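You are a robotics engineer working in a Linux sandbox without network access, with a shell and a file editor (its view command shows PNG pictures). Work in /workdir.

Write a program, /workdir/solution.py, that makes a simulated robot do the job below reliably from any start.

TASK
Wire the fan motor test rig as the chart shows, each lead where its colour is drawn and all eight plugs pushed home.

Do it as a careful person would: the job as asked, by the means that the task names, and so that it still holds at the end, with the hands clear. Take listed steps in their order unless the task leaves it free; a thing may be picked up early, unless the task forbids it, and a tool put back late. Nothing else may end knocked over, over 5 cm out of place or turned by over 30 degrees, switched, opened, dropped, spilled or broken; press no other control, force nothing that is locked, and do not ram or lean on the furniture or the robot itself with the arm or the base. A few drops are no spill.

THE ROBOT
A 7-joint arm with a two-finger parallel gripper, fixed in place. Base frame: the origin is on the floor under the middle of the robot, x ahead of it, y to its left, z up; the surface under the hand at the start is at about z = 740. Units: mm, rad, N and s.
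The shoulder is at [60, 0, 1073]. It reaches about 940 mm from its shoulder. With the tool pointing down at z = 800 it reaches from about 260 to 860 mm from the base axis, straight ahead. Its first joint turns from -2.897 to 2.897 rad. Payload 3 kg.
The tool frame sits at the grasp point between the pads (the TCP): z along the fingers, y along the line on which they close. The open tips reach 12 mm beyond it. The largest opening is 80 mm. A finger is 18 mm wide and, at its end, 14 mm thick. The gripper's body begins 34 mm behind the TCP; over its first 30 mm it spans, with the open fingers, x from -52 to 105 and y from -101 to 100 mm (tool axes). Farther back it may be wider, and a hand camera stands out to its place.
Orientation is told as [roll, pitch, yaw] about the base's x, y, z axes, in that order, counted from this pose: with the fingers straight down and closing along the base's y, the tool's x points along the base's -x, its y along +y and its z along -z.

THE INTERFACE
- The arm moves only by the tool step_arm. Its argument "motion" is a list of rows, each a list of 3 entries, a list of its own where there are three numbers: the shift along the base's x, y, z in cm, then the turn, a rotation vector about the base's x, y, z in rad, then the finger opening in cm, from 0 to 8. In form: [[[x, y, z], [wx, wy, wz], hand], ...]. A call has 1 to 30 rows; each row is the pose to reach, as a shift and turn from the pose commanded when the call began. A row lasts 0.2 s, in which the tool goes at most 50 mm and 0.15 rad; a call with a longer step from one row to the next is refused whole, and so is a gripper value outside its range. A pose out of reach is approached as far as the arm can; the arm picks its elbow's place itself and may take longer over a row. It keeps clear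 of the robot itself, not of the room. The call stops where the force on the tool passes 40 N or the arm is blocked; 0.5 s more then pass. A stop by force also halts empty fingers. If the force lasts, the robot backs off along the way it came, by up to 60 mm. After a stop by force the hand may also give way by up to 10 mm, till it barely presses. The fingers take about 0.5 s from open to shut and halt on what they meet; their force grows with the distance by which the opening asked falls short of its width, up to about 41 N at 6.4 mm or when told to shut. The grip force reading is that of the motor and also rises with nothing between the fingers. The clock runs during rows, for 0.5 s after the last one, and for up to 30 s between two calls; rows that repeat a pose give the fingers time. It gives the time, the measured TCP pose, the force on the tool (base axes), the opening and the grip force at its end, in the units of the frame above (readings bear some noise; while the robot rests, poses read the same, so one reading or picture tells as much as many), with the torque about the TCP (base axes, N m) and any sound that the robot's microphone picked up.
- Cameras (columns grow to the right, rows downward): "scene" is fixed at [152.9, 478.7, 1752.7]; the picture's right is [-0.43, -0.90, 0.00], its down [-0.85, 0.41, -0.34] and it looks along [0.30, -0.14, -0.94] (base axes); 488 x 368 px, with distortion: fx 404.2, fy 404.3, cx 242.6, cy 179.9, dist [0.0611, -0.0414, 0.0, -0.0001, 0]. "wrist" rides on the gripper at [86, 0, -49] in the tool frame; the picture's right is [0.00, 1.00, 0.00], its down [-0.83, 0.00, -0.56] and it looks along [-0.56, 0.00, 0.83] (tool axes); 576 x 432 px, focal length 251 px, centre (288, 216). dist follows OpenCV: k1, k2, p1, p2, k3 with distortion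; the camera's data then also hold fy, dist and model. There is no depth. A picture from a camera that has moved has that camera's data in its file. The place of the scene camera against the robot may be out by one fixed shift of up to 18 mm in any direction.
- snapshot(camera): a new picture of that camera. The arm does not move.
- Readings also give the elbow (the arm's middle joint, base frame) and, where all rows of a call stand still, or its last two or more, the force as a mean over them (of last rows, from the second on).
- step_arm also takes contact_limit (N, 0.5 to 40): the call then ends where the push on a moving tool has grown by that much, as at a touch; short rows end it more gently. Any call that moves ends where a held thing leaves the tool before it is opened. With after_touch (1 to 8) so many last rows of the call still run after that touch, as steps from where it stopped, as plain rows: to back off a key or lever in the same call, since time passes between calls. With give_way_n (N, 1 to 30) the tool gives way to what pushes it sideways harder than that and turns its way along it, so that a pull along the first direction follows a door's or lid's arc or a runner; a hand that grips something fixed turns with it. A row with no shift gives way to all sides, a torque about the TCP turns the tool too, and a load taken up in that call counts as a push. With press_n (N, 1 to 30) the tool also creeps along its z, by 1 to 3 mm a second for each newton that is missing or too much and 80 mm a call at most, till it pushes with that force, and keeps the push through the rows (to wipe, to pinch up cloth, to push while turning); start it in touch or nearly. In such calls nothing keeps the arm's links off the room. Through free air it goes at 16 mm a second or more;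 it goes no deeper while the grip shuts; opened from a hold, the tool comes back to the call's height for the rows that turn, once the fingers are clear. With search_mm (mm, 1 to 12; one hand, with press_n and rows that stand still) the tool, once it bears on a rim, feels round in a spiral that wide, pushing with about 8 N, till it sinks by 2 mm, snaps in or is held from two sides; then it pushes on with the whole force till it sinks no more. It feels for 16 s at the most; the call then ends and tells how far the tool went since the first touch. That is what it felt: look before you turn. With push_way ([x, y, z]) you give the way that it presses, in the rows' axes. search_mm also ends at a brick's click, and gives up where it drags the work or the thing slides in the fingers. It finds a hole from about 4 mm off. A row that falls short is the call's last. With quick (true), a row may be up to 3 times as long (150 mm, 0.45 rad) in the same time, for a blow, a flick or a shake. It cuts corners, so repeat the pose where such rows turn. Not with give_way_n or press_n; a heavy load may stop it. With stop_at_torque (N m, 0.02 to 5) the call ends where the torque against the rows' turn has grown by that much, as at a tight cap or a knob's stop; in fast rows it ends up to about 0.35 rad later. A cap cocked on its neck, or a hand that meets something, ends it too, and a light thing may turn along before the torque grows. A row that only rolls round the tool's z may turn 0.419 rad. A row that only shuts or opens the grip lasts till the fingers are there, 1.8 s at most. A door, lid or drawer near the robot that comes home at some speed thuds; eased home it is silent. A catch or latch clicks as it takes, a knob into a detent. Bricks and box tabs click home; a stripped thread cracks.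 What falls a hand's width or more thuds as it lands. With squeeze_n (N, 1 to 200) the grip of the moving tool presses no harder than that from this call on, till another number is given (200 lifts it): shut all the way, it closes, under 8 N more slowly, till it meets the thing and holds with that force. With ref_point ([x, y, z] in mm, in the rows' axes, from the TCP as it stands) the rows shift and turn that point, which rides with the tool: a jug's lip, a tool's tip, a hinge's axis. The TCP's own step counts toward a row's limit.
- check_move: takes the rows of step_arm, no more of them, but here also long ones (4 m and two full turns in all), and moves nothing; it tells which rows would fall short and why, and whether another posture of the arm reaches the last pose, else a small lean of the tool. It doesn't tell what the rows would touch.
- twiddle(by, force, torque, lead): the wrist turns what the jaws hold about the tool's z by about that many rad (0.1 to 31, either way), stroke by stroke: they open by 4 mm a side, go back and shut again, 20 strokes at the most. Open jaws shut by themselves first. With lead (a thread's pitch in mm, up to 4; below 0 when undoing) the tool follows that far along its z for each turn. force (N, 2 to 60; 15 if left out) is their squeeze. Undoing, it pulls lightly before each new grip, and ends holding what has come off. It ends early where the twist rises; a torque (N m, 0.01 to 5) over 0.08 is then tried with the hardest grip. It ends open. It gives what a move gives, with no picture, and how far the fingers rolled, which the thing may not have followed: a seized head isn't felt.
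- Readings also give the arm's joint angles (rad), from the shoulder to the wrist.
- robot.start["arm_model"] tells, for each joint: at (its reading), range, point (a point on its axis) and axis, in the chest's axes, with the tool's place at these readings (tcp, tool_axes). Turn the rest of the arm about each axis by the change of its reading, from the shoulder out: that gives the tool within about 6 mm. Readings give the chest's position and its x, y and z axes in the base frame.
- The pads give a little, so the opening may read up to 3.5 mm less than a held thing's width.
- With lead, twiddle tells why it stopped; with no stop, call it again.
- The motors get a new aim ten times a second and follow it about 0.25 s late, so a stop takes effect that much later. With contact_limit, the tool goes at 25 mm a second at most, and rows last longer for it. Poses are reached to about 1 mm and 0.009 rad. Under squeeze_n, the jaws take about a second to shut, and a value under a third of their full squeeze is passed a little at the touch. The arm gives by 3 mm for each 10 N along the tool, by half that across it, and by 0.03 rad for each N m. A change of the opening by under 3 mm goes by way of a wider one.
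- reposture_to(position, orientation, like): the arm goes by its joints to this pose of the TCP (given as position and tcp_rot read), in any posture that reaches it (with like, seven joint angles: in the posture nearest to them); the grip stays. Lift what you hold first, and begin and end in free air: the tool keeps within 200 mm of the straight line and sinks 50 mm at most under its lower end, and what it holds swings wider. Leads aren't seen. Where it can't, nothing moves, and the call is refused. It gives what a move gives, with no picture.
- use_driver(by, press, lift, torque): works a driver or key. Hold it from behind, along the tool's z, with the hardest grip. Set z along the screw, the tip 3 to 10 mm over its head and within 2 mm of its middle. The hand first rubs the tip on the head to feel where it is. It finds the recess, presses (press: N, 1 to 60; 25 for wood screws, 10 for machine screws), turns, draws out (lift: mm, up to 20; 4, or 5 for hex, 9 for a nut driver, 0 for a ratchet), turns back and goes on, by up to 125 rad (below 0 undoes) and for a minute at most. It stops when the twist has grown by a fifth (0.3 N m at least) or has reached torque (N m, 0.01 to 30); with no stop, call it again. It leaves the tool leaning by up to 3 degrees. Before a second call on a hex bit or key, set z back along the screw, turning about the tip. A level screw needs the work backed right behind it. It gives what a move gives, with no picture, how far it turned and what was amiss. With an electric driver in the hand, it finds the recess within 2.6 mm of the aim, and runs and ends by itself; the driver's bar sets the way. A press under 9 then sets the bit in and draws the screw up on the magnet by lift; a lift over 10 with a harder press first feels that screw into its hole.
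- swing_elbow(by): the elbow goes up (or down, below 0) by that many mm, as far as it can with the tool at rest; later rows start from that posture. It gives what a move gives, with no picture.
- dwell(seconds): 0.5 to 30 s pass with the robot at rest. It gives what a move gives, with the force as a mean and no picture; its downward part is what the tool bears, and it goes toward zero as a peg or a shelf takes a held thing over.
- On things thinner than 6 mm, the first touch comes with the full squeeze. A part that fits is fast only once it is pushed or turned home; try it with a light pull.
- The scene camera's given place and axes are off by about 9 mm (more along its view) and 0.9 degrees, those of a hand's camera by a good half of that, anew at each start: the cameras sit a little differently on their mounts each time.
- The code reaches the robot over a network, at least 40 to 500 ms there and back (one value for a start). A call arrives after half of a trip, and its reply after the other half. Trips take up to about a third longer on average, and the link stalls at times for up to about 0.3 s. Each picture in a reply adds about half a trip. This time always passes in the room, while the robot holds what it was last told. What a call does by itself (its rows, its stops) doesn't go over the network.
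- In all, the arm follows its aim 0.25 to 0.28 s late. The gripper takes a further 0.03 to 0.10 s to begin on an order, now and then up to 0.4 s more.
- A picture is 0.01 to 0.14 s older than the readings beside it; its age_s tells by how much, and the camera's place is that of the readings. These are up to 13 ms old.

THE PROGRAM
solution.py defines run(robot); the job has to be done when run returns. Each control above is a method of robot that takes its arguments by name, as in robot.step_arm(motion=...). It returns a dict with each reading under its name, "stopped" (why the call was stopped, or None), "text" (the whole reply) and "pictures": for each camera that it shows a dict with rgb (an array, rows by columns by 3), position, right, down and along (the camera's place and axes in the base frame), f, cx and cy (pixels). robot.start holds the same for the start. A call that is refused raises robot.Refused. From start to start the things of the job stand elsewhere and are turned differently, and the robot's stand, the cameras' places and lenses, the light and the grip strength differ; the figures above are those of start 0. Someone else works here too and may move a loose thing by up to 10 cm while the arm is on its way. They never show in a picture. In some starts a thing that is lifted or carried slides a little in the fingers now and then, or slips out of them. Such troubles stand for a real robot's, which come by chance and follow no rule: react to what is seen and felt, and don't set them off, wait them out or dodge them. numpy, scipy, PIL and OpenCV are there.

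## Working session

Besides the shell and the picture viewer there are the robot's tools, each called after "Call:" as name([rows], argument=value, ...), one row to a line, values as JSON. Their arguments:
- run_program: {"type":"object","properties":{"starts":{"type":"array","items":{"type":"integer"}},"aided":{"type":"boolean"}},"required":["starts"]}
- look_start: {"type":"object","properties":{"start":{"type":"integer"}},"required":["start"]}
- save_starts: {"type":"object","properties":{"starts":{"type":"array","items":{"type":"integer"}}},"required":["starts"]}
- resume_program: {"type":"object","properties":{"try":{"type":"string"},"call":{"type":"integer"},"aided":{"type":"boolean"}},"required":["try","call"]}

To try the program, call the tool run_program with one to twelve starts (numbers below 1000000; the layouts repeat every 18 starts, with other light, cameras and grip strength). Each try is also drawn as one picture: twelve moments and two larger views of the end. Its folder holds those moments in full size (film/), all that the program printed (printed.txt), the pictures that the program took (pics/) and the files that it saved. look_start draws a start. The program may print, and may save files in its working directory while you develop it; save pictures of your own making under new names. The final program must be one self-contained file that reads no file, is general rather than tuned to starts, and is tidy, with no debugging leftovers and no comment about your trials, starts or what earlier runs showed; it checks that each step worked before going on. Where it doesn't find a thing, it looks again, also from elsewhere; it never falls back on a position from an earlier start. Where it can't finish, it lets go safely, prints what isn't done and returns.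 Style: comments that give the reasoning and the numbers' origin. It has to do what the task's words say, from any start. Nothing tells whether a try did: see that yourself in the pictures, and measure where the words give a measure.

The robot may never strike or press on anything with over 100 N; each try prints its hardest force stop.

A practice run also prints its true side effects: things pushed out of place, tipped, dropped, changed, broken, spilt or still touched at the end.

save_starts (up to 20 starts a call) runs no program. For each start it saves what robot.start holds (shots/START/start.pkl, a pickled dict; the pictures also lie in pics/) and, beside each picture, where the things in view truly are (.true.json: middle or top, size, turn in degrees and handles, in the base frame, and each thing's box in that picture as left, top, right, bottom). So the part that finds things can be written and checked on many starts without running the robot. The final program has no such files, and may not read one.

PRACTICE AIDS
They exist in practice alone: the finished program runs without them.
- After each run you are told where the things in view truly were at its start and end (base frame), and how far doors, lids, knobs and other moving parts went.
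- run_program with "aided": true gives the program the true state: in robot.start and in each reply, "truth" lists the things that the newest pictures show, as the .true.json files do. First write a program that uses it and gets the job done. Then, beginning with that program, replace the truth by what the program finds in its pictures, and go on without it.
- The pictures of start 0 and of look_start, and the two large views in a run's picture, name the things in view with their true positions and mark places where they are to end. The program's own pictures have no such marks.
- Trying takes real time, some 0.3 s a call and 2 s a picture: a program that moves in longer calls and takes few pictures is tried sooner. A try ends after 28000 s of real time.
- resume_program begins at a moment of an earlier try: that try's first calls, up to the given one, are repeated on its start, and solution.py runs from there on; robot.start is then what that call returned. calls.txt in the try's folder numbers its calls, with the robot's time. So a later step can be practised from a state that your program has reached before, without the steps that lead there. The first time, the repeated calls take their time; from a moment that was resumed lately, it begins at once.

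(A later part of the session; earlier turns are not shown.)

Call:
run_program(starts=[91,92,93,95,96,97,98,99,100,102,104,107], aided=true)

```text
start 91: the program ran to its end; ended at 7220 s after 3979 calls; force stops 1, the hardest at 40 N; side effects: none; picture: runs/027_start91/film.png
truly, at the start (base frame, mm): red test lead middle [139.0, 456.0, 739.0]; red plug middle [152.0, 494.0, 747.0], turned 136.0 degrees; red plug middle [192.0, 514.0, 748.0], turned 113.0 degrees; yellow test lead middle [308.0, 556.0, 767.0]; yellow plug middle [287.0, 681.0, 747.0], turned 98.0 degrees; yellow plug middle [409.0, 436.0, 770.0], turned -45.0 degrees; blue test lead middle [797.0, 271.0, 750.0]; blue plug middle [718.0, 224.0, 747.0], turned -68.0 degrees; blue plug middle [753.0, 164.0, 747.0], turned -139.0 degrees; black test lead middle [481.0, 328.0, 755.0]; black plug middle [471.0, 433.0, 749.0], turned 137.0 degrees; black plug middle [583.0, 321.0, 752.0], turned -137.0 degrees
truly, at the end (base frame, mm): red test lead middle [365.0, 480.0, 779.0]; red plug middle [428.0, 538.0, 800.0], turned -44.0 degrees; red plug middle [356.0, 611.0, 800.0], turned -4.0 degrees; yellow test lead middle [388.0, 482.0, 795.0]; yellow plug middle [540.0, 426.0, 800.0], turned -16.0 degrees; yellow plug middle [323.0, 644.0, 800.0], turned -3.0 degrees; blue test lead middle [797.0, 271.0, 750.0]; blue plug middle [718.0, 224.0, 747.0], turned -68.0 degrees; blue plug middle [753.0, 164.0, 747.0], turned -139.0 degrees; black test lead middle [516.0, 354.0, 772.0]; black plug middle [462.0, 504.0, 800.0], turned -16.0 degrees; black plug middle [675.0, 294.0, 800.0], turned -111.0 degrees
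Not done, because the attempts are used up. No plug is home in: motor -, ammeter +
home 6 Cyel Fred Fbla Cbla Fbla Cred Cbla!482 Cbla Fred Cred Fyel Fyel!818 Fyel Cyel | calls 3979 sim 7219 real 9421

start 92: the program ran to its end; ended at 3413 s after 1639 calls; force stops 0; side effects: none; picture: runs/027_start92/film.png
truly, at the start (base frame, mm): red test lead middle [386.0, 439.0, 772.0]; red plug middle [443.0, 504.0, 771.0], turned -152.0 degrees; red plug middle [379.0, 509.0, 769.0], turned 75.0 degrees; yellow test lead middle [503.0, 278.0, 754.0]; yellow plug middle [429.0, 416.0, 770.0], turned -45.0 degrees; yellow plug middle [685.0, 219.0, 747.0], turned -156.0 degrees; blue test lead middle [726.0, 67.0, 749.0]; blue plug middle [797.0, 92.0, 747.0], turned 17.0 degrees; blue plug middle [840.0, 64.0, 754.0], turned -163.0 degrees; black test lead middle [637.0, 186.0, 757.0]; black plug middle [657.0, 267.0, 748.0], turned -120.0 degrees; black plug middle [768.0, 125.0, 747.0], turned -177.0 degrees
truly, at the end (base frame, mm): red test lead middle [451.0, 476.0, 785.0]; red plug middle [499.0, 466.0, 800.0], turned -31.0 degrees; red plug middle [424.0, 542.0, 800.0], turned -42.0 degrees; yellow test lead middle [478.0, 406.0, 790.0]; yellow plug middle [608.0, 357.0, 800.0], turned -52.0 degrees; yellow plug middle [398.0, 576.0, 800.0], turned 72.0 degrees; blue test lead middle [670.0, 237.0, 781.0]; blue plug middle [646.0, 323.0, 800.0], turned 30.0 degrees; blue plug middle [715.0, 251.0, 800.0], turned -47.0 degrees; black test lead middle [625.0, 303.0, 780.0]; black plug middle [532.0, 441.0, 800.0], turned -153.0 degrees; black plug middle [747.0, 223.0, 800.0], turned -112.0 degrees
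All eight plugs are home: red from switch IN to supply +; yellow from switch OUT to motor +; blue from motor - to ammeter +; black from supply - to ammeter -
home 8 Cred Cyel Fbla Fred Fblu Fblu!367 Fred Cred Fbla Fyel!582 Cblu Cblu Cbla!812 Fyel Lyel Fbla!974 Lyel Cyel Fbla Cbla!1224 Cbla Cbla!1399 Lbla Cbla | calls 1639 sim 3412 real 5756

start 93: the program ran to its end; ended at 3887 s after 1969 calls; force stops 0; side effects: none; picture: runs/027_start93/film.png
truly, at the start (base frame, mm): red test lead middle [325.0, 463.0, 762.0]; red plug middle [476.0, 431.0, 747.0], turned 26.0 degrees; red plug middle [243.0, 557.0, 748.0], turned 167.0 degrees; yellow test lead middle [487.0, 358.0, 768.0]; yellow plug middle [546.0, 346.0, 773.0], turned 107.0 degrees; yellow plug middle [526.0, 371.0, 764.0], turned 113.0 degrees; blue test lead middle [718.0, 93.0, 747.0]; blue plug middle [780.0, 61.0, 748.0], turned 97.0 degrees; blue plug middle [800.0, 92.0, 749.0], turned 53.0 degrees; black test lead middle [662.0, 179.0, 761.0]; black plug middle [705.0, 67.0, 753.0], turned -131.0 degrees; black plug middle [593.0, 302.0, 747.0], turned -144.0 degrees
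truly, at the end (base frame, mm): red test lead middle [416.0, 443.0, 799.0]; red plug middle [498.0, 467.0, 800.0], turned -44.0 degrees; red plug middle [423.0, 542.0, 800.0], turned -46.0 degrees; yellow test lead middle [437.0, 457.0, 786.0]; yellow plug middle [609.0, 363.0, 800.0], turned -140.0 degrees; yellow plug middle [393.0, 573.0, 800.0], turned -16.0 degrees; blue test lead middle [631.0, 304.0, 804.0]; blue plug middle [641.0, 324.0, 800.0], turned -45.0 degrees; blue plug middle [713.0, 255.0, 800.0], turned -108.0 degrees; black test lead middle [634.0, 303.0, 799.0]; black plug middle [755.0, 220.0, 800.0], turned 79.0 degrees; black plug middle [538.0, 435.0, 800.0], turned 58.0 degrees
All eight plugs are home: red from switch IN to supply +; yellow from switch OUT to motor +; blue from motor - to ammeter +; black from supply - to ammeter -
home 8 Cred Cyel Fred Fred Cred!336 Cred Fblu Fbla Fbla Cblu Fblu Fblu Fblu Fblu Fyel!952 Lblu Fyel!1075 Cblu!1154 Cblu Cyel!1312 Cyel!1372 Cyel!1447 Cyel!1521 Cyel Lbla Lbla Cbla Cbla | calls 1969 sim 3886 real 6531

start 95: the program ran to its end; ended at 4652 s after 2314 calls; force stops 1, the hardest at 54 N; side effects: none; picture: runs/027_start95/film.png
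truly, at the start (base frame, mm): red test lead middle [249.0, 591.0, 747.0]; red plug middle [226.0, 674.0, 747.0], turned 102.0 degrees; red plug middle [233.0, 714.0, 747.0], turned -67.0 degrees; yellow test lead middle [443.0, 574.0, 784.0]; yellow plug middle [347.0, 681.0, 747.0], turned -76.0 degrees; yellow plug middle [565.0, 442.0, 766.0], turned 117.0 degrees; blue test lead middle [613.0, 277.0, 760.0]; blue plug middle [680.0, 356.0, 750.0], turned -68.0 degrees; blue plug middle [699.0, 271.0, 752.0], turned -154.0 degrees; black test lead middle [819.0, 91.0, 776.0]; black plug middle [843.0, 155.0, 747.0], turned 170.0 degrees; black plug middle [788.0, 161.0, 747.0], turned -26.0 degrees
truly, at the end (base frame, mm): red test lead middle [379.0, 592.0, 784.0]; red plug middle [497.0, 540.0, 800.0], turned -81.0 degrees; red plug middle [423.0, 613.0, 800.0], turned -45.0 degrees; yellow test lead middle [478.0, 507.0, 786.0]; yellow plug middle [610.0, 426.0, 800.0], turned -18.0 degrees; yellow plug middle [391.0, 645.0, 800.0], turned -46.0 degrees; blue test lead middle [648.0, 316.0, 793.0]; blue plug middle [677.0, 348.0, 750.0], turned -33.0 degrees; blue plug middle [715.0, 321.0, 800.0], turned -39.0 degrees; black test lead middle [597.0, 380.0, 763.0]; black plug middle [531.0, 505.0, 800.0], turned -45.0 degrees; black plug middle [746.0, 290.0, 800.0], turned -66.0 degrees
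Not done, because cap. No plug is home in: motor -
home 7 Cyel Fred Fblu Cblu Cyel Cred Fred!492 Lred Cred Lbla Cbla Fbla Fblu!871 Fblu!928 Fblu!976 Fblu Cblu Fblu!1197 Fblu!1245 Cbla Fblu!1379 Fblu!1436 Fblu!1499 Fblu!1544 Fblu!1589 Fblu!1635 Fblu!1680 Fblu!1725 Fblu!1770 Fblu Fblu Lblu Fblu Lblu Cblu Pblu!2179 Cblu Fblu!2291 | calls 2314 sim 4652 real 6771

start 96: the program ran to its end; ended at 3121 s after 1527 calls; force stops 1, the hardest at 40 N; side effects: none; picture: runs/027_start96/film.png
truly, at the start (base frame, mm): red test lead middle [311.0, 472.0, 765.0]; red plug middle [405.0, 429.0, 766.0], turned -74.0 degrees; red plug middle [294.0, 541.0, 747.0], turned -129.0 degrees; yellow test lead middle [353.0, 361.0, 755.0]; yellow plug middle [372.0, 500.0, 766.0], turned -5.0 degrees; yellow plug middle [494.0, 342.0, 766.0], turned -48.0 degrees; blue test lead middle [601.0, 108.0, 753.0]; blue plug middle [709.0, 120.0, 748.0], turned -130.0 degrees; blue plug middle [628.0, 174.0, 770.0], turned -45.0 degrees; black test lead middle [449.0, 247.0, 755.0]; black plug middle [471.0, 303.0, 770.0], turned -45.0 degrees; black plug middle [563.0, 262.0, 767.0], turned 171.0 degrees
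truly, at the end (base frame, mm): red test lead middle [359.0, 514.0, 801.0]; red plug middle [427.0, 468.0, 800.0], turned -63.0 degrees; red plug middle [360.0, 544.0, 800.0], turned 81.0 degrees; yellow test lead middle [368.0, 432.0, 778.0]; yellow plug middle [320.0, 574.0, 800.0], turned -43.0 degrees; yellow plug middle [538.0, 357.0, 800.0], turned -51.0 degrees; blue test lead middle [578.0, 239.0, 775.0]; blue plug middle [644.0, 251.0, 800.0], turned -44.0 degrees; blue plug middle [571.0, 324.0, 800.0], turned -44.0 degrees; black test lead middle [520.0, 302.0, 803.0]; black plug middle [460.0, 434.0, 800.0], turned -42.0 degrees; black plug middle [675.0, 222.0, 800.0], turned -104.0 degrees
All eight plugs are home: red from switch IN to supply +; yellow from switch OUT to motor +; blue from motor - to ammeter +; black from supply - to ammeter -
home 8 Cblu Cyel Fbla Cred Fyel Cyel Fbla Fblu Fbla Cbla!604 Cbla Fred Fbla Cblu Cbla!974 Cbla!1047 Cbla Fred Lred Fred Fred Cred | calls 1527 sim 3120 real 5181

start 97: the program ran to its end; ended at 3559 s after 1641 calls; force stops 1, the hardest at 40 N; side effects: none; picture: runs/027_start97/film.png
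truly, at the start (base frame, mm): red test lead middle [377.0, 583.0, 773.0]; red plug middle [273.0, 699.0, 747.0], turned 80.0 degrees; red plug middle [373.0, 601.0, 747.0], turned -138.0 degrees; yellow test lead middle [345.0, 523.0, 754.0]; yellow plug middle [494.0, 483.0, 766.0], turned 7.0 degrees; yellow plug middle [198.0, 631.0, 747.0], turned -124.0 degrees; blue test lead middle [628.0, 165.0, 748.0]; blue plug middle [713.0, 181.0, 747.0], turned 86.0 degrees; blue plug middle [671.0, 245.0, 770.0], turned -45.0 degrees; black test lead middle [556.0, 322.0, 774.0]; black plug middle [569.0, 409.0, 747.0], turned 25.0 degrees; black plug middle [702.0, 273.0, 748.0], turned -147.0 degrees
truly, at the end (base frame, mm): red test lead middle [389.0, 655.0, 843.0]; red plug middle [387.0, 651.0, 800.0], turned -81.0 degrees; red plug middle [463.0, 573.0, 800.0], turned -50.0 degrees; yellow test lead middle [473.0, 565.0, 802.0]; yellow plug middle [355.0, 682.0, 800.0], turned -64.0 degrees; yellow plug middle [575.0, 462.0, 800.0], turned -16.0 degrees; blue test lead middle [585.0, 345.0, 793.0]; blue plug middle [679.0, 357.0, 800.0], turned -43.0 degrees; blue plug middle [606.0, 430.0, 800.0], turned -38.0 degrees; black test lead middle [578.0, 449.0, 817.0]; black plug middle [710.0, 327.0, 800.0], turned -91.0 degrees; black plug middle [495.0, 545.0, 800.0], turned -104.0 degrees
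All eight plugs are home: red from switch IN to supply +; yellow from switch OUT to motor +; blue from motor - to ammeter +; black from supply - to ammeter -
home 8 Cblu Cyel!133 Fbla Lblu Fred Cred!332 Cred!371 Cred Fred Cyel Cblu Cyel Cred!800 Cred!890 Cred Fbla Cbla!1119 Cbla Fbla!1306 Fbla Cbla!1458 Cbla | calls 1641 sim 3558 real 6480

start 98: the program ran to its end; ended at 3709 s after 1839 calls; force stops 0; side effects: none; picture: runs/027_start98/film.png
truly, at the start (base frame, mm): red test lead middle [373.0, 583.0, 754.0]; red plug middle [410.0, 603.0, 747.0], turned -34.0 degrees; red plug middle [451.0, 648.0, 747.0], turned -16.0 degrees; yellow test lead middle [621.0, 293.0, 780.0]; yellow plug middle [723.0, 268.0, 766.0], turned 30.0 degrees; yellow plug middle [626.0, 261.0, 770.0], turned 138.0 degrees; blue test lead middle [738.0, 78.0, 757.0]; blue plug middle [824.0, 72.0, 747.0], turned 161.0 degrees; blue plug middle [730.0, 148.0, 770.0], turned -45.0 degrees; black test lead middle [710.0, 138.0, 764.0]; black plug middle [774.0, 127.0, 747.0], turned 178.0 degrees; black plug middle [718.0, 180.0, 748.0], turned -10.0 degrees
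truly, at the end (base frame, mm): red test lead middle [486.0, 426.0, 787.0]; red plug middle [535.0, 431.0, 800.0], turned -30.0 degrees; red plug middle [462.0, 505.0, 800.0], turned -3.0 degrees; yellow test lead middle [527.0, 377.0, 798.0]; yellow plug middle [430.0, 538.0, 800.0], turned 6.0 degrees; yellow plug middle [650.0, 322.0, 800.0], turned 51.0 degrees; blue test lead middle [631.0, 227.0, 791.0]; blue plug middle [750.0, 215.0, 800.0], turned -47.0 degrees; blue plug middle [675.0, 292.0, 800.0], turned -84.0 degrees; black test lead middle [684.0, 259.0, 807.0]; black plug middle [788.0, 182.0, 800.0], turned 39.0 degrees; black plug middle [573.0, 400.0, 800.0], turned 52.0 degrees
All eight plugs are home: red from switch IN to supply +; yellow from switch OUT to motor +; blue from motor - to ammeter +; black from supply - to ammeter -
home 8 Cyel Cblu Fbla Fblu Fred Cred Fblu!432 Fred!476 Lred Cred!574 Cred!637 Cred Fbla!761 Fbla Cbla Fblu Fbla Pyel Cyel Lyel Lyel Cblu Cbla Lyel Lyel Lyel Lyel Cyel | calls 1839 sim 3708 real 6455

start 99: the program ran to its end; ended at 3334 s after 1649 calls; force stops 1, the hardest at 40 N; side effects: none; picture: runs/027_start99/film.png
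truly, at the start (base frame, mm): red test lead middle [218.0, 652.0, 759.0]; red plug middle [248.0, 719.0, 747.0], turned -17.0 degrees; red plug middle [298.0, 725.0, 748.0], turned -159.0 degrees; yellow test lead middle [417.0, 430.0, 761.0]; yellow plug middle [352.0, 542.0, 766.0], turned 117.0 degrees; yellow plug middle [444.0, 460.0, 747.0], turned 57.0 degrees; blue test lead middle [617.0, 372.0, 791.0]; blue plug middle [647.0, 238.0, 770.0], turned 95.0 degrees; blue plug middle [497.0, 399.0, 751.0], turned 113.0 degrees; black test lead middle [444.0, 347.0, 754.0]; black plug middle [378.0, 523.0, 749.0], turned -103.0 degrees; black plug middle [550.0, 329.0, 770.0], turned 20.0 degrees
truly, at the end (base frame, mm): red test lead middle [331.0, 520.0, 789.0]; red plug middle [354.0, 612.0, 800.0], turned -20.0 degrees; red plug middle [427.0, 544.0, 800.0], turned -132.0 degrees; yellow test lead middle [394.0, 471.0, 793.0]; yellow plug middle [324.0, 644.0, 800.0], turned 10.0 degrees; yellow plug middle [544.0, 427.0, 800.0], turned 34.0 degrees; blue test lead middle [656.0, 295.0, 806.0]; blue plug middle [645.0, 320.0, 800.0], turned -23.0 degrees; blue plug middle [576.0, 394.0, 800.0], turned 29.0 degrees; black test lead middle [512.0, 361.0, 790.0]; black plug middle [460.0, 505.0, 800.0], turned -44.0 degrees; black plug middle [676.0, 294.0, 800.0], turned -120.0 degrees
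All eight plugs are home: red from switch IN to supply +; yellow from switch OUT to motor +; blue from motor - to ammeter +; black from supply - to ammeter -
home 8 Cblu Cyel!145 Fred Fbla Fred Fbla Fblu Cblu Fbla Cbla Fbla Fyel!735 Fbla Fbla Cbla Fyel!985 Cred Cred Fyel!1196 Fyel!1251 Fyel Cyel!1379 Cyel Cyel | calls 1649 sim 3333 real 5762

start 100: the program ran to its end; ended at 3617 s after 1638 calls; force stops 1, the hardest at 40 N; side effects: none; picture: runs/027_start100/film.png
truly, at the start (base frame, mm): red test lead middle [558.0, -47.0, 768.0]; red plug middle [542.0, -55.0, 771.0], turned 23.0 degrees; red plug middle [591.0, -184.0, 747.0], turned 61.0 degrees; yellow test lead middle [575.0, -251.0, 764.0]; yellow plug middle [585.0, -403.0, 747.0], turned -3.0 degrees; yellow plug middle [582.0, -128.0, 769.0], turned 82.0 degrees; blue test lead middle [496.0, -372.0, 755.0]; blue plug middle [588.0, -215.0, 766.0], turned 78.0 degrees; blue plug middle [502.0, -524.0, 747.0], turned 173.0 degrees; black test lead middle [525.0, -257.0, 763.0]; black plug middle [577.0, -336.0, 770.0], turned 74.0 degrees; black plug middle [548.0, -291.0, 770.0], turned -90.0 degrees
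truly, at the end (base frame, mm): red test lead middle [587.0, -49.0, 807.0]; red plug middle [633.0, 33.0, 800.0], turned -81.0 degrees; red plug middle [634.0, -69.0, 800.0], turned -140.0 degrees; yellow test lead middle [580.0, -56.0, 797.0]; yellow plug middle [633.0, 79.0, 800.0], turned -84.0 degrees; yellow plug middle [634.0, -225.0, 800.0], turned -129.0 degrees; blue test lead middle [585.0, -356.0, 793.0]; blue plug middle [633.0, -272.0, 800.0], turned -119.0 degrees; blue plug middle [633.0, -378.0, 800.0], turned -89.0 degrees; black test lead middle [647.0, -282.0, 817.0]; black plug middle [635.0, -420.0, 800.0], turned -149.0 degrees; black plug middle [642.0, -118.0, 800.0], turned 89.0 degrees
All eight plugs are home: red from switch IN to supply +; yellow from switch OUT to motor +; blue from motor - to ammeter +; black from supply - to ammeter -
home 8 Cbla!86 Cblu Cyel Cred Lblu Fred Cbla Cred!636 Cred!718 Cred!805 Cred!909 Fbla Cred!1083 Cblu Cbla Fyel!1289 Fyel!1341 Fyel Cyel Cred | calls 1638 sim 3616 real 6644

start 102: the program ran to its end; ended at 4668 s after 2460 calls; force stops 0; side effects: none; picture: runs/027_start102/film.png
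truly, at the start (base frame, mm): red test lead middle [384.0, 617.0, 744.0]; red plug middle [418.0, 707.0, 747.0], turned -74.0 degrees; red plug middle [388.0, 666.0, 747.0], turned -136.0 degrees; yellow test lead middle [529.0, 361.0, 777.0]; yellow plug middle [623.0, 281.0, 747.0], turned -47.0 degrees; yellow plug middle [468.0, 463.0, 763.0], turned 162.0 degrees; blue test lead middle [735.0, 148.0, 772.0]; blue plug middle [789.0, 45.0, 747.0], turned -127.0 degrees; blue plug middle [767.0, 138.0, 747.0], turned 36.0 degrees; black test lead middle [584.0, 212.0, 757.0]; black plug middle [638.0, 243.0, 770.0], turned -20.0 degrees; black plug middle [604.0, 346.0, 766.0], turned -5.0 degrees
truly, at the end (base frame, mm): red test lead middle [401.0, 453.0, 776.0]; red plug middle [458.0, 508.0, 800.0], turned -61.0 degrees; red plug middle [532.0, 435.0, 800.0], turned -86.0 degrees; yellow test lead middle [525.0, 394.0, 810.0]; yellow plug middle [429.0, 538.0, 800.0], turned -6.0 degrees; yellow plug middle [650.0, 321.0, 800.0], turned 47.0 degrees; blue test lead middle [647.0, 271.0, 817.0]; blue plug middle [749.0, 220.0, 800.0], turned -116.0 degrees; blue plug middle [681.0, 296.0, 800.0], turned 161.0 degrees; black test lead middle [662.0, 285.0, 800.0]; black plug middle [781.0, 187.0, 800.0], turned -112.0 degrees; black plug middle [566.0, 399.0, 800.0], turned -41.0 degrees
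All eight plugs are home: red from switch IN to supply +; yellow from switch OUT to motor +; blue from motor - to ammeter +; black from supply - to ammeter -
home 8 Lblu Cblu Fbla Fbla Lbla Cbla Lbla Fred Fblu Cblu Fyel Cred Cbla Cyel!944 Pred Cred Lred Cred Fyel!1254 Fyel!1305 Fyel!1362 Cyel!1416 Cyel!1482 Cyel!1533 Cyel!1597 Cyel!1670 Cyel Cyel!1851 Lyel!1909 Fyel!1969 Fyel!2024 Fyel Lyel Cyel Cblu | calls 2460 sim 4668 real 8047

start 104: the program ran to its end; ended at 8164 s after 3910 calls; force stops 2, the hardest at 43 N; side effects: rig red lead a on the floor; rig red lead b on the floor; picture: runs/027_start104/film.png
truly, at the start (base frame, mm): red test lead middle [332.0, 600.0, 758.0]; red plug middle [292.0, 667.0, 747.0], turned -101.0 degrees; red plug middle [438.0, 604.0, 753.0], turned 169.0 degrees; yellow test lead middle [498.0, 468.0, 760.0]; yellow plug middle [454.0, 574.0, 770.0], turned 133.0 degrees; yellow plug middle [583.0, 447.0, 769.0], turned 118.0 degrees; blue test lead middle [736.0, 327.0, 786.0]; blue plug middle [703.0, 335.0, 747.0], turned -120.0 degrees; blue plug middle [669.0, 374.0, 748.0], turned -122.0 degrees; black test lead middle [681.0, 234.0, 757.0]; black plug middle [786.0, 163.0, 747.0], turned 162.0 degrees; black plug middle [628.0, 358.0, 770.0], turned -45.0 degrees
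truly, at the end (base frame, mm): red test lead middle [404.0, 258.0, 7.0]; red plug middle [360.0, 200.0, 7.0], turned -93.0 degrees; red plug middle [508.0, 226.0, 17.0], turned -172.0 degrees; yellow test lead middle [504.0, 561.0, 782.0]; yellow plug middle [425.0, 683.0, 802.0], turned -78.0 degrees; yellow plug middle [644.0, 463.0, 800.0], turned -47.0 degrees; blue test lead middle [654.0, 391.0, 807.0]; blue plug middle [750.0, 356.0, 800.0], turned -40.0 degrees; blue plug middle [676.0, 431.0, 800.0], turned -61.0 degrees; black test lead middle [645.0, 429.0, 795.0]; black plug middle [566.0, 541.0, 800.0], turned -45.0 degrees; black plug middle [783.0, 324.0, 800.0], turned -36.0 degrees
Not done, because the attempts are used up. No plug is home in: switch IN, supply +
home 6 Cyel Cyel Cbla Cred!321 Fbla Fblu Cblu!482 Cblu!531 Lblu Cblu!632 Cblu!697 Fblu Lblu Cblu!846 Cblu!897 Cblu Fblu!1031 Fblu!1075 Fblu!1119 Fblu Cbla Lblu Cblu | calls 3910 sim 8163 real 10340

start 107: the program ran to its end; ended at 4213 s after 2225 calls; force stops 2, the hardest at 57 N; side effects: none; picture: runs/027_start107/film.png
truly, at the start (base frame, mm): red test lead middle [395.0, 432.0, 763.0]; red plug middle [287.0, 592.0, 747.0], turned 35.0 degrees; red plug middle [522.0, 316.0, 747.0], turned -155.0 degrees; yellow test lead middle [388.0, 363.0, 758.0]; yellow plug middle [378.0, 445.0, 748.0], turned 21.0 degrees; yellow plug middle [498.0, 341.0, 766.0], turned -165.0 degrees; blue test lead middle [647.0, 120.0, 760.0]; blue plug middle [626.0, 240.0, 747.0], turned -21.0 degrees; blue plug middle [732.0, 113.0, 750.0], turned 64.0 degrees; black test lead middle [529.0, 224.0, 761.0]; black plug middle [561.0, 274.0, 748.0], turned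 -151.0 degrees; black plug middle [658.0, 172.0, 762.0], turned -175.0 degrees
truly, at the end (base frame, mm): red test lead middle [374.0, 446.0, 798.0]; red plug middle [462.0, 434.0, 800.0], turned -82.0 degrees; red plug middle [396.0, 510.0, 800.0], turned 97.0 degrees; yellow test lead middle [412.0, 403.0, 783.0]; yellow plug middle [355.0, 539.0, 800.0], turned -44.0 degrees; yellow plug middle [573.0, 327.0, 800.0], turned -122.0 degrees; blue test lead middle [632.0, 192.0, 798.0]; blue plug middle [611.0, 288.0, 800.0], turned 28.0 degrees; blue plug middle [680.0, 215.0, 800.0], turned -38.0 degrees; black test lead middle [593.0, 249.0, 810.0]; black plug middle [500.0, 398.0, 800.0], turned 12.0 degrees; black plug middle [710.0, 187.0, 800.0], turned -98.0 degrees
All eight plugs are home: red from switch IN to supply +; yellow from switch OUT to motor +; blue from motor - to ammeter +; black from supply - to ammeter -
home 8 Cyel Fbla Fblu Cblu!232 Cblu!292 Cblu Fblu Fblu Fred!562 Fred Fbla!661 Cblu Fyel Fred Cred!901 Cred!959 Cred Cyel Fred!1187 Fred!1239 Fred Cbla Fbla Fbla Lbla Fred!1601 Fbla!1647 Fred!1702 Fbla Fred!1805 Fred!1849 Fbla Fbla Cbla Fred!2078 Cred | calls 2225 sim 4213 real 6601
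```

```bash
cd /workdir; grep -n "rough\|STEP\|fine" runs/027_start91/log.txt | sed -n 1,60p | cut -c1-170; tail -3 runs/027_start91/log.txt | cut -c1-250
```

```text
3:[39 84s] rough connect yellow c-1.0 at[-85  44  40] h4 t0 a0 q0.73 s2.7 sock0
4:[45 98s] STEP connect yellow c-1.0 at[-85  44  40] h2 t0 a0 q0.70 s2.8 sock0 err[ 1.5 -1.2  1.1] dt0
16:[109 205s] rough fetch red c3.2 at[-236  232    9] h189 t0 hang54(hid0) end[-229  273   14] pz12.9 spot[-182.5  -23. ]
17:[115 232s] STEP fetch red c3.6 at[-248  232    9] h167 t0 hang55(hid0) end[-227  266    7] pz12.9 spot[-194.3  -22.8] 
21:[160 322s] rough fetch black c3.2 at[ -76 -156   34] h-15 t0 hang60(hid16) end[ -53 -183   10] pz35.5 spot[-193.3 -213.5]
22:[166 348s] STEP fetch black c3.6 at[ -76 -156   33] h-14 t0 hang59(hid18) end[ -47 -166   13] pz35.1 spot[-199.5 -229.6] 
26:[214 435s] rough connect black c1.3 at[-172 -244    9] h58 t18 a-76 q0.59 s1.6 sock7
27:[220 463s] STEP connect black c1.7 at[-172 -244    7] h-121 t35 a55 q0.62 s1.0 sock7 err[ 0.8 -0.7 -1.5] dt0
39:[287 582s] rough fetch black c3.2 at[-64 -35  29] h21 t0 hang64(hid39) end[-37 -22  23] pz34.9 spot[-196.3 -112.9]
40:[293 610s] STEP fetch black c3.6 at[-60 -34  29] h24 t0 hang65(hid35) end[-35 -20  22] pz34.9 spot[-195.5 -113.8] 
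48:[343 697s] rough connect red c1.8 at[-225   76    7] h74 t14 a-76 q0.71 s2.2 sock1
49:[349 726s] STEP connect red c2.1 at[-225   76    7] h74 t13 a-76 q0.71 s2.2 sock1 err[ 1.9 -0.6  0. ] dt0
64:[428 866s] rough connect black c2.2 at[-200  -84    7] h-29 t13 a-76 q0.58 s2.2 sock3
65:[434 889s] STEP connect black c2.3 at[-200  -84    7] h-28 t13 a-76 q0.57 s2.1 sock3 err[ 2.1  0.  -0. ] dt0
81:[516 1038s] rough connect black c0.9 at[ 0 57 73] h0 t0 a0 q1.00 s1.0 sock3
82:[522 1065s] STEP connect black c0.9 at[ 0 57 73] h0 t0 a0 q1.00 s1.0 sock3 err[ 1.7 -1.1  0.2] dt0
103:[611 1248s] rough fetch red c3.4 at[-151   68   15] h75 t0 hang48(hid0) end[-120   41    7] pz16.7 spot[-208.1  112.6]
104:[617 1276s] STEP fetch red c3.8 at[-147   79   17] h62 t0 hang62(hid0) end[-121   41    7] pz18.8 spot[-202.8   62.9] 
109:[659 1353s] rough connect red c1.6 at[-153   18    7] h80 t21 a-68 q0.69 s2.1 sock2
110:[665 1374s] STEP connect red c1.8 at[-153   18    7] h82 t21 a-68 q0.68 s2.0 sock2 err[ 1.1 -0.6  0. ] dt0
125:[739 1506s] rough fetch yellow c3.7 at[-16 360  32] h132 t0 hang55(hid0) end[ -6 316  15] pz34.1 spot[-181.9   57.9]
126:[745 1527s] STEP fetch yellow c4.2 at[  9 325  38] h137 t24 hang74(hid0) end[  3 318   9] pz39.5 spot[-156.8   22.5] 
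134:[796 1632s] rough fetch yellow c5.1 at[-132   68   32] h26 t0 hang42(hid0) end[-117   92   20] pz34.3 spot[-184.3  -12.4]
135:[802 1655s] STEP fetch yellow c5.6 at[-131   68   34] h36 t0 hang42(hid0) end[-117   91   20] pz35.8 spot[-182.9  -11.1] 
141:[850 1735s] rough fetch yellow c5.2 at[-147  140   22] h75 t0 hang155(hid0) end[-129   60   16] pz24.3 spot[-172.8   30.4]
142:[856 1758s] STEP fetch yellow c5.3 at[-147  141   22] h75 t0 hang158(hid0) end[-129   60   16] pz24.1 spot[-172.2   28.2] 
146:[902 1843s] rough connect yellow c1.8 at[-140    6   13] h138 t8 a-60 q0.76 s1.6 sock4
147:[908 1867s] STEP connect yellow c2.3 at[-140    6   13] h138 t8 a-60 q0.77 s1.6 sock4 err[ 1.8 -0.8 -0.4] dt-2
165:[1000 2030s] rough -
166:[1033 2083s] rough -
167:[1066 2140s] rough -
169:[1099 2197s] rough -
170:[1132 2255s] rough -
171:[1165 2312s] rough -
173:[1198 2370s] rough -
175:[1231 2428s] rough -
176:[1264 2483s] rough -
178:[1297 2540s] rough -
179:[1330 2598s] rough -
181:[1363 2655s] rough -
183:[1396 2713s] rough -
184:[1429 2770s] rough -
186:[1462 2826s] rough -
188:[1495 2881s] rough -
190:[1528 2938s] rough -
192:[1561 2992s] rough -
194:[1594 3049s] rough -
196:[1627 3107s] rough -
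198:[1660 3164s] rough -
200:[1693 3221s] rough -
201:[1726 3279s] rough -
202:[1759 3335s] rough -
204:[1792 3389s] rough -
205:[1825 3448s] rough -
206:[1858 3505s] rough -
208:[1891 3561s] rough -
210:[1924 3618s] rough -
211:[1957 3672s] rough -
213:[1990 3730s] rough -
215:[2023 3787s] rough -
[3945 7144s] rough -
[3976 7201s]   edges 0 58
[3979 7220s] {'step_arm': [2218, 5203.927394866943], 'snapshot': [1734, 2113.4109723567963], 'check_move': [27, 12.07499384880066]} 1789.975924016
```

```bash
cd /workdir && awk -F'[][ ]' '$2>=240 && $2<=420' runs/027_start104/log.txt | cut -c1-200; grep -n "HOME" runs/027_start104/log.txt
```

```text
[242 552s]   TWIST False left -12
[249 566s]   HOME 7 True -0.8 F12 light -0.7 true [60.0]
[249 566s]   insert True
[249 566s]   -> True q [ 0.3  1.1  0.3  0.8 -0.3  1.2 -0.3]
[283 619s] rough connect red c1.7 at[-118  344    7] h131 t44 a45 q0.67 s2.1 sock2
[289 653s] STEP connect red c2.1 at[-118  344    7] h131 t44 a45 q0.71 s1.8 sock2 err[-1.4  0.8 -0. ] dt0
[297 674s]   take True w 13.5 off [-0.   0.5  1.4]
[300 678s]   held True w 13.5 [-2 -1  3] dt5 > [-2 -1  3] dt5 
[304 699s]   seat h-47 c2.1
[306 700s]   held True w 13.5 [0 0 5] dt-4 > [0 0 5] dt-4 
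[308 703s]    stop: CONTACT  F [0.1, -0.1, 2.0] w 13.5
[309 723s]   P15 z93.5 F6  [ 4 -3 -7]
[310 726s]   P28 z66.5 F7  
[312 733s]   insert False
[312 733s]   set_down [ -6.3 104.5 113. ] w 0.0
[317 743s]   CAUGHT -1.0 102
[318 746s]   ASIDE (np.float64(-1.0),)
[321 753s]   laid False [-32.  81.] h-47
[321 753s]   -> False q [ 1.3  0.7 -0.5  1.8 -0.9  0.5  1.9]
[328 764s]   CAUGHT 1.0 446
[328 764s]   CAUGHT 1.0 446
[328 764s]   SHED
[330 777s]   ASIDE (np.float64(1.0),)
[331 777s]    stop:  thud, thud F [-0.4, 0.2, 0.1] w 79.8
[352 816s] rough fetch black c4.6 at[-111 -344   13] h78 t0 hang111(hid0) end[-100 -393    7] pz14.8 spot[-176.9  -36.7]
[358 836s] STEP fetch black c4.7 at[-111 -342   11] h77 t0 hang114(hid0) end[ -99 -393    7] pz13.4 spot[-176.3  -37. ] 
[366 856s]   take True w 2.9 off [ 0.   0.1 -0.1]
[368 882s]   set_down [-176.3  -81.7   30. ] w 2.9
[373 893s]   -> True q [ 0.2  0.4  0.4  2.1 -0.2  0.7 -1.4]
[407 948s] rough fetch blue c4.8 at[ -36 -142   56] h159 t0 hang58(hid0) end[ -52 -137    7] pz64.9 spot[-161.2   39. ]
[413 974s] fine  -
[413 974s] rough fetch blue c5.2 at[   0 -173   73] h-57 t0 hang115(hid0) end[ -52 -137   10] pz74.9 spot[-146.3   22.9]
[419 989s] STEP fetch blue c5.4 at[ -32 -144   60] h0 t0 hang74(hid0) end[ -52 -137    9] pz64.9 spot[-158.3   37.6] 
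15:[90 209s]   HOME 4 True -0.4 F15 light -0.4 true [60.0]
29:[161 364s]   HOME 0 True 1.1 F12 light 1.2 true [62.0]
46:[249 566s]   HOME 7 True -0.8 F12 light -0.7 true [60.0]
156:[979 2255s]   HOME 5 True -0.7 F13 light -0.5 true [60.0]
196:[1235 2877s]   HOME 3 True -0.2 F12 light -0.2 true [60.0]
217:[1369 3204s]   HOME 6 True -1.7 F13 light -0.6 true [60.0]
```

```bash
cd /workdir && cat t31.py; cat dev.py; cat mont.py | head -30; ls runs/027_start104/pics | sed -n 1,5p; ls runs/027_start104/pics | grep png | awk -F_ '$1>=298 && $1<=336' | tr '\n' ' '; sed -n 300,335p runs/027_start104/calls.txt | cut -c1-200
```

```text
# t31.py RUN_S n "x,y,z" [k] [r]: crops around a point from the k last pictures before call n that see it best
from dev import *
def crops(run,n,pt,k=4,r=45,back=40,px=240):
    R=Replay(run); out=[]
    for m in R.last(n,back):
        v=R.raw(m).place(R.mount,R.rig); q=v.project(pt); d=v.depth(pt)
        if d>20 and (q>20).all() and (q<np.array(v.size)-20).all():
            if hand_mask(v,R.width[m])[int(q[1]),int(q[0])]: continue
            out.append((d,m,v,q))
    out=sorted(sorted(out,key=lambda x:x[0]-.0*x[1])[:k],key=lambda x:x[1]); ims=[]
    for d,m,v,q in out:
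        up=unit(v.project(pt+10*UP)-q); s=r*v.K[0,0]/d/(px/2); rt=np.array([-up[1],up[0]])
        M=np.column_stack([rt*s,-up*s,q-(rt*s-up*s)*px/2])
        im=cv2.warpAffine(v.rgb[...,::-1],M,(px,px),flags=cv2.INTER_CUBIC|cv2.WARP_INVERSE_MAP)
        im=np.clip(255*(im/255.)**.7,0,255).astype('u1')
        cv2.putText(im,str(m),(3,15),0,.5,(0,255,0),1); ims.append(im)
    return np.hstack(ims+[np.zeros((px,px,3),'u1')]*(k-len(ims)))
if __name__=='__main__':
    rows=[]
    for a in sys.argv[1:]:
        run,n,pt,*rest=a.split(':'); rows.append(crops(run,int(n),np.array(eval(pt),float),5,*map(int,rest)))
    cv2.imwrite('v/a.png',np.vstack(rows))
import glob,pickle,json,time,sys,os
for _f in sorted(glob.glob('/workdir/src/[a-y]_*.py')): exec(compile(open(_f).read(),_f,'exec'))
from mont import mont
np.set_printoptions(precision=2,suppress=True,linewidth=200)
def load(l):
    d=pickle.load(open(f'/workdir/cache/{l}.pkl','rb')); rig=Rig(*d['rig'])
    V=[View(p).place(d['mount'],rig) for p in d['pics']]
    for v,t in zip(V,d['tags']): v.tag=t
    return V,rig,d
BGR=dict(red=(40,40,255),yellow=(0,210,230),blue=(255,110,30),black=(0,0,0))
def plan_img(cloud,s=1.0):
    im=np.full((int(460*s),int(950*s),3),235,'u1')
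    f=lambda p:np.stack([(475-p[...,1])*s,(155-p[...,0])*s],-1)
    for n,b in SOLIDS.items():
        a=f(np.array(b).T).astype(int); cv2.rectangle(im,tuple(a[0]),tuple(a[1]),(150,190,150),1)
    for y in SOCKET_Y: cv2.circle(im,tuple(f(np.array([0,y])).astype(int)),3,(150,190,150),1)
    A=[(p,c) for c,P in cloud.items() for p in P]; A.sort(key=lambda x:x[0][2])
    for p,c in A:
        q=f(p).astype(int); k=min(p[2]/130,.7); col=tuple(float(x) for x in np.array(BGR[c])*(1-k)+k*np.array((255,255,255) if c!='black' else (255,0,255)))
        cv2.rectangle(im,tuple(q-int(s*.9)),tuple(q+int(s*.9)),col,-1)
    return im,f
class Replay:
    def __init__(s,d):
        s.d=d if '/' in d else glob.glob(f'/workdir/runs/{d.split("_")[0]}_start{d.split("_")[1]}')[0]
        s.L=pickle.load(open(s.d+'/log.pkl','rb'))
        F=sorted((f for f in glob.glob(s.d+'/pics/*_wrist.png') if '/000_' not in f),key=lambda f:int(os.path.basename(f).split('_')[0]))
        P=[x for x in s.L if x[0]=='pic']; s.files={x[1]:f for x,f in zip(P,F)}; s.width={x[1]:x[2] for x in P}
        s.states={x[1]:x[2] for x in s.L if x[0]=='state'}; st=s.states[max(s.states)]
        s.rig,s.mount=Rig(*st['rig']),st['mount']; s.updates={x[1]:x[2:] for x in s.L if x[0]=='update'}
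    def raw(s,n):
        j=json.load(open(s.files[n][:-3]+'json')); j['rgb']=cv2.imread(s.files[n])[...,::-1]; return View(j)
    def view(s,n): return read_colours(s.raw(n).place(s.mount,s.rig),s.width[n])
    def last(s,n,k): return [m for m in s.files if m<=n][-k:]
    def group(s,n):
        n=max(m for m in s.updates if m<=n); k,low,high,T=s.updates[n]; return [s.view(m) for m in s.last(n,k)],low,high
    def scene(s,n):
        st=s.states[max(m for m in s.states if m<=n)]; sc=Scene(); sc.clouds={c:P.astype(float) for c,P in st['clouds'].items()}
        def mk(p): q=Plug(*p[:4]); q.sure=p[4]; return q
        sc.loose=[mk(p) for p in st['loose']]; sc.seated={k:mk(p) for k,p in st['seated'].items()}
        sc.pinched=Counter(st.get('pinched',{}))
        for k in st.get('proud',[]): sc.seated[k].proud=True
        class F: start=dict(tcp_rot=[0,0,0],position=[200,400,1000])
        arm=Arm(F); arm.use(s.rig)
        return Planner(arm,sc,st['wiring'],st['failures'],Counter(st.get('detours',{})))
    def bgr(s,n): return cv2.imread(s.files[n])
def draw_plug(im,v,p,col=(0,255,0),k=1):
    for q in v.project(outline(p,v.t)[0]): cv2.circle(im,tuple(((q+.5)*k).astype(int)),1,col,-1)
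    for a,b in ((p.at(17,0,0),p.tip),(p.at(6,7,0),p.at(6,16,0))): cv2.line(im,*[tuple(((v.project(x)+.5)*k).astype(int)) for x in (a,b)],col,1)
import sys, numpy as np, cv2
def mont(files, out, cols=3, scale=1.0):
    ims=[cv2.imread(f) if isinstance(f,str) else f for f in files]
    ims=[cv2.resize(i,None,fx=scale,fy=scale,interpolation=cv2.INTER_CUBIC) for i in ims]
    h=max(i.shape[0] for i in ims); w=max(i.shape[1] for i in ims)
    rows=(len(ims)+cols-1)//cols
    M=np.zeros((rows*h,cols*w,3),np.uint8)
    for k,i in enumerate(ims):
        M[k//cols*h:k//cols*h+i.shape[0],k%cols*w:k%cols*w+i.shape[1]]=i
    cv2.imwrite(out,M)
if __name__=='__main__':
    mont(sys.argv[4:],sys.argv[1],int(sys.argv[2]),float(sys.argv[3]))
000_scene.json
000_scene.png
000_wrist.json
000_wrist.png
002_wrist.json
299_wrist.png 301_wrist.png 303_wrist.png 305_wrist.png 307_wrist.png 309_wrist.png 313_wrist.png 315_wrist.png 317_wrist.png 319_wrist.png 321_wrist.png 323_wrist.png 326_wrist.png 328_wrist.png 330_wrist.png 335_wrist.png 300 678.2 s snapshot
301 683.1 s step_arm
302 683.5 s check_move
303 693.0 s step_arm
304 698.8 s step_arm
305 700.3 s step_arm
306 700.7 s snapshot
307 702.8 s step_arm
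308 705.9 s step_arm
309 723.4 s step_arm
310 725.8 s step_arm
311 728.7 s step_arm
312 732.8 s step_arm
313 735.2 s step_arm
314 737.1 s step_arm
315 739.0 s step_arm
316 742.6 s step_arm
317 743.0 s snapshot
318 746.5 s step_arm
319 749.0 s step_arm
320 752.6 s step_arm
321 753.0 s snapshot
322 754.4 s step_arm
323 757.7 s step_arm
324 758.1 s snapshot
325 760.6 s step_arm
326 761.0 s snapshot
327 763.6 s step_arm
328 764.0 s snapshot
329 770.9 s step_arm
330 776.8 s step_arm
331 779.4 s step_arm
332 781.1 s step_arm
333 782.8 s step_arm
334 788.5 s step_arm
335 788.9 s snapshot
```

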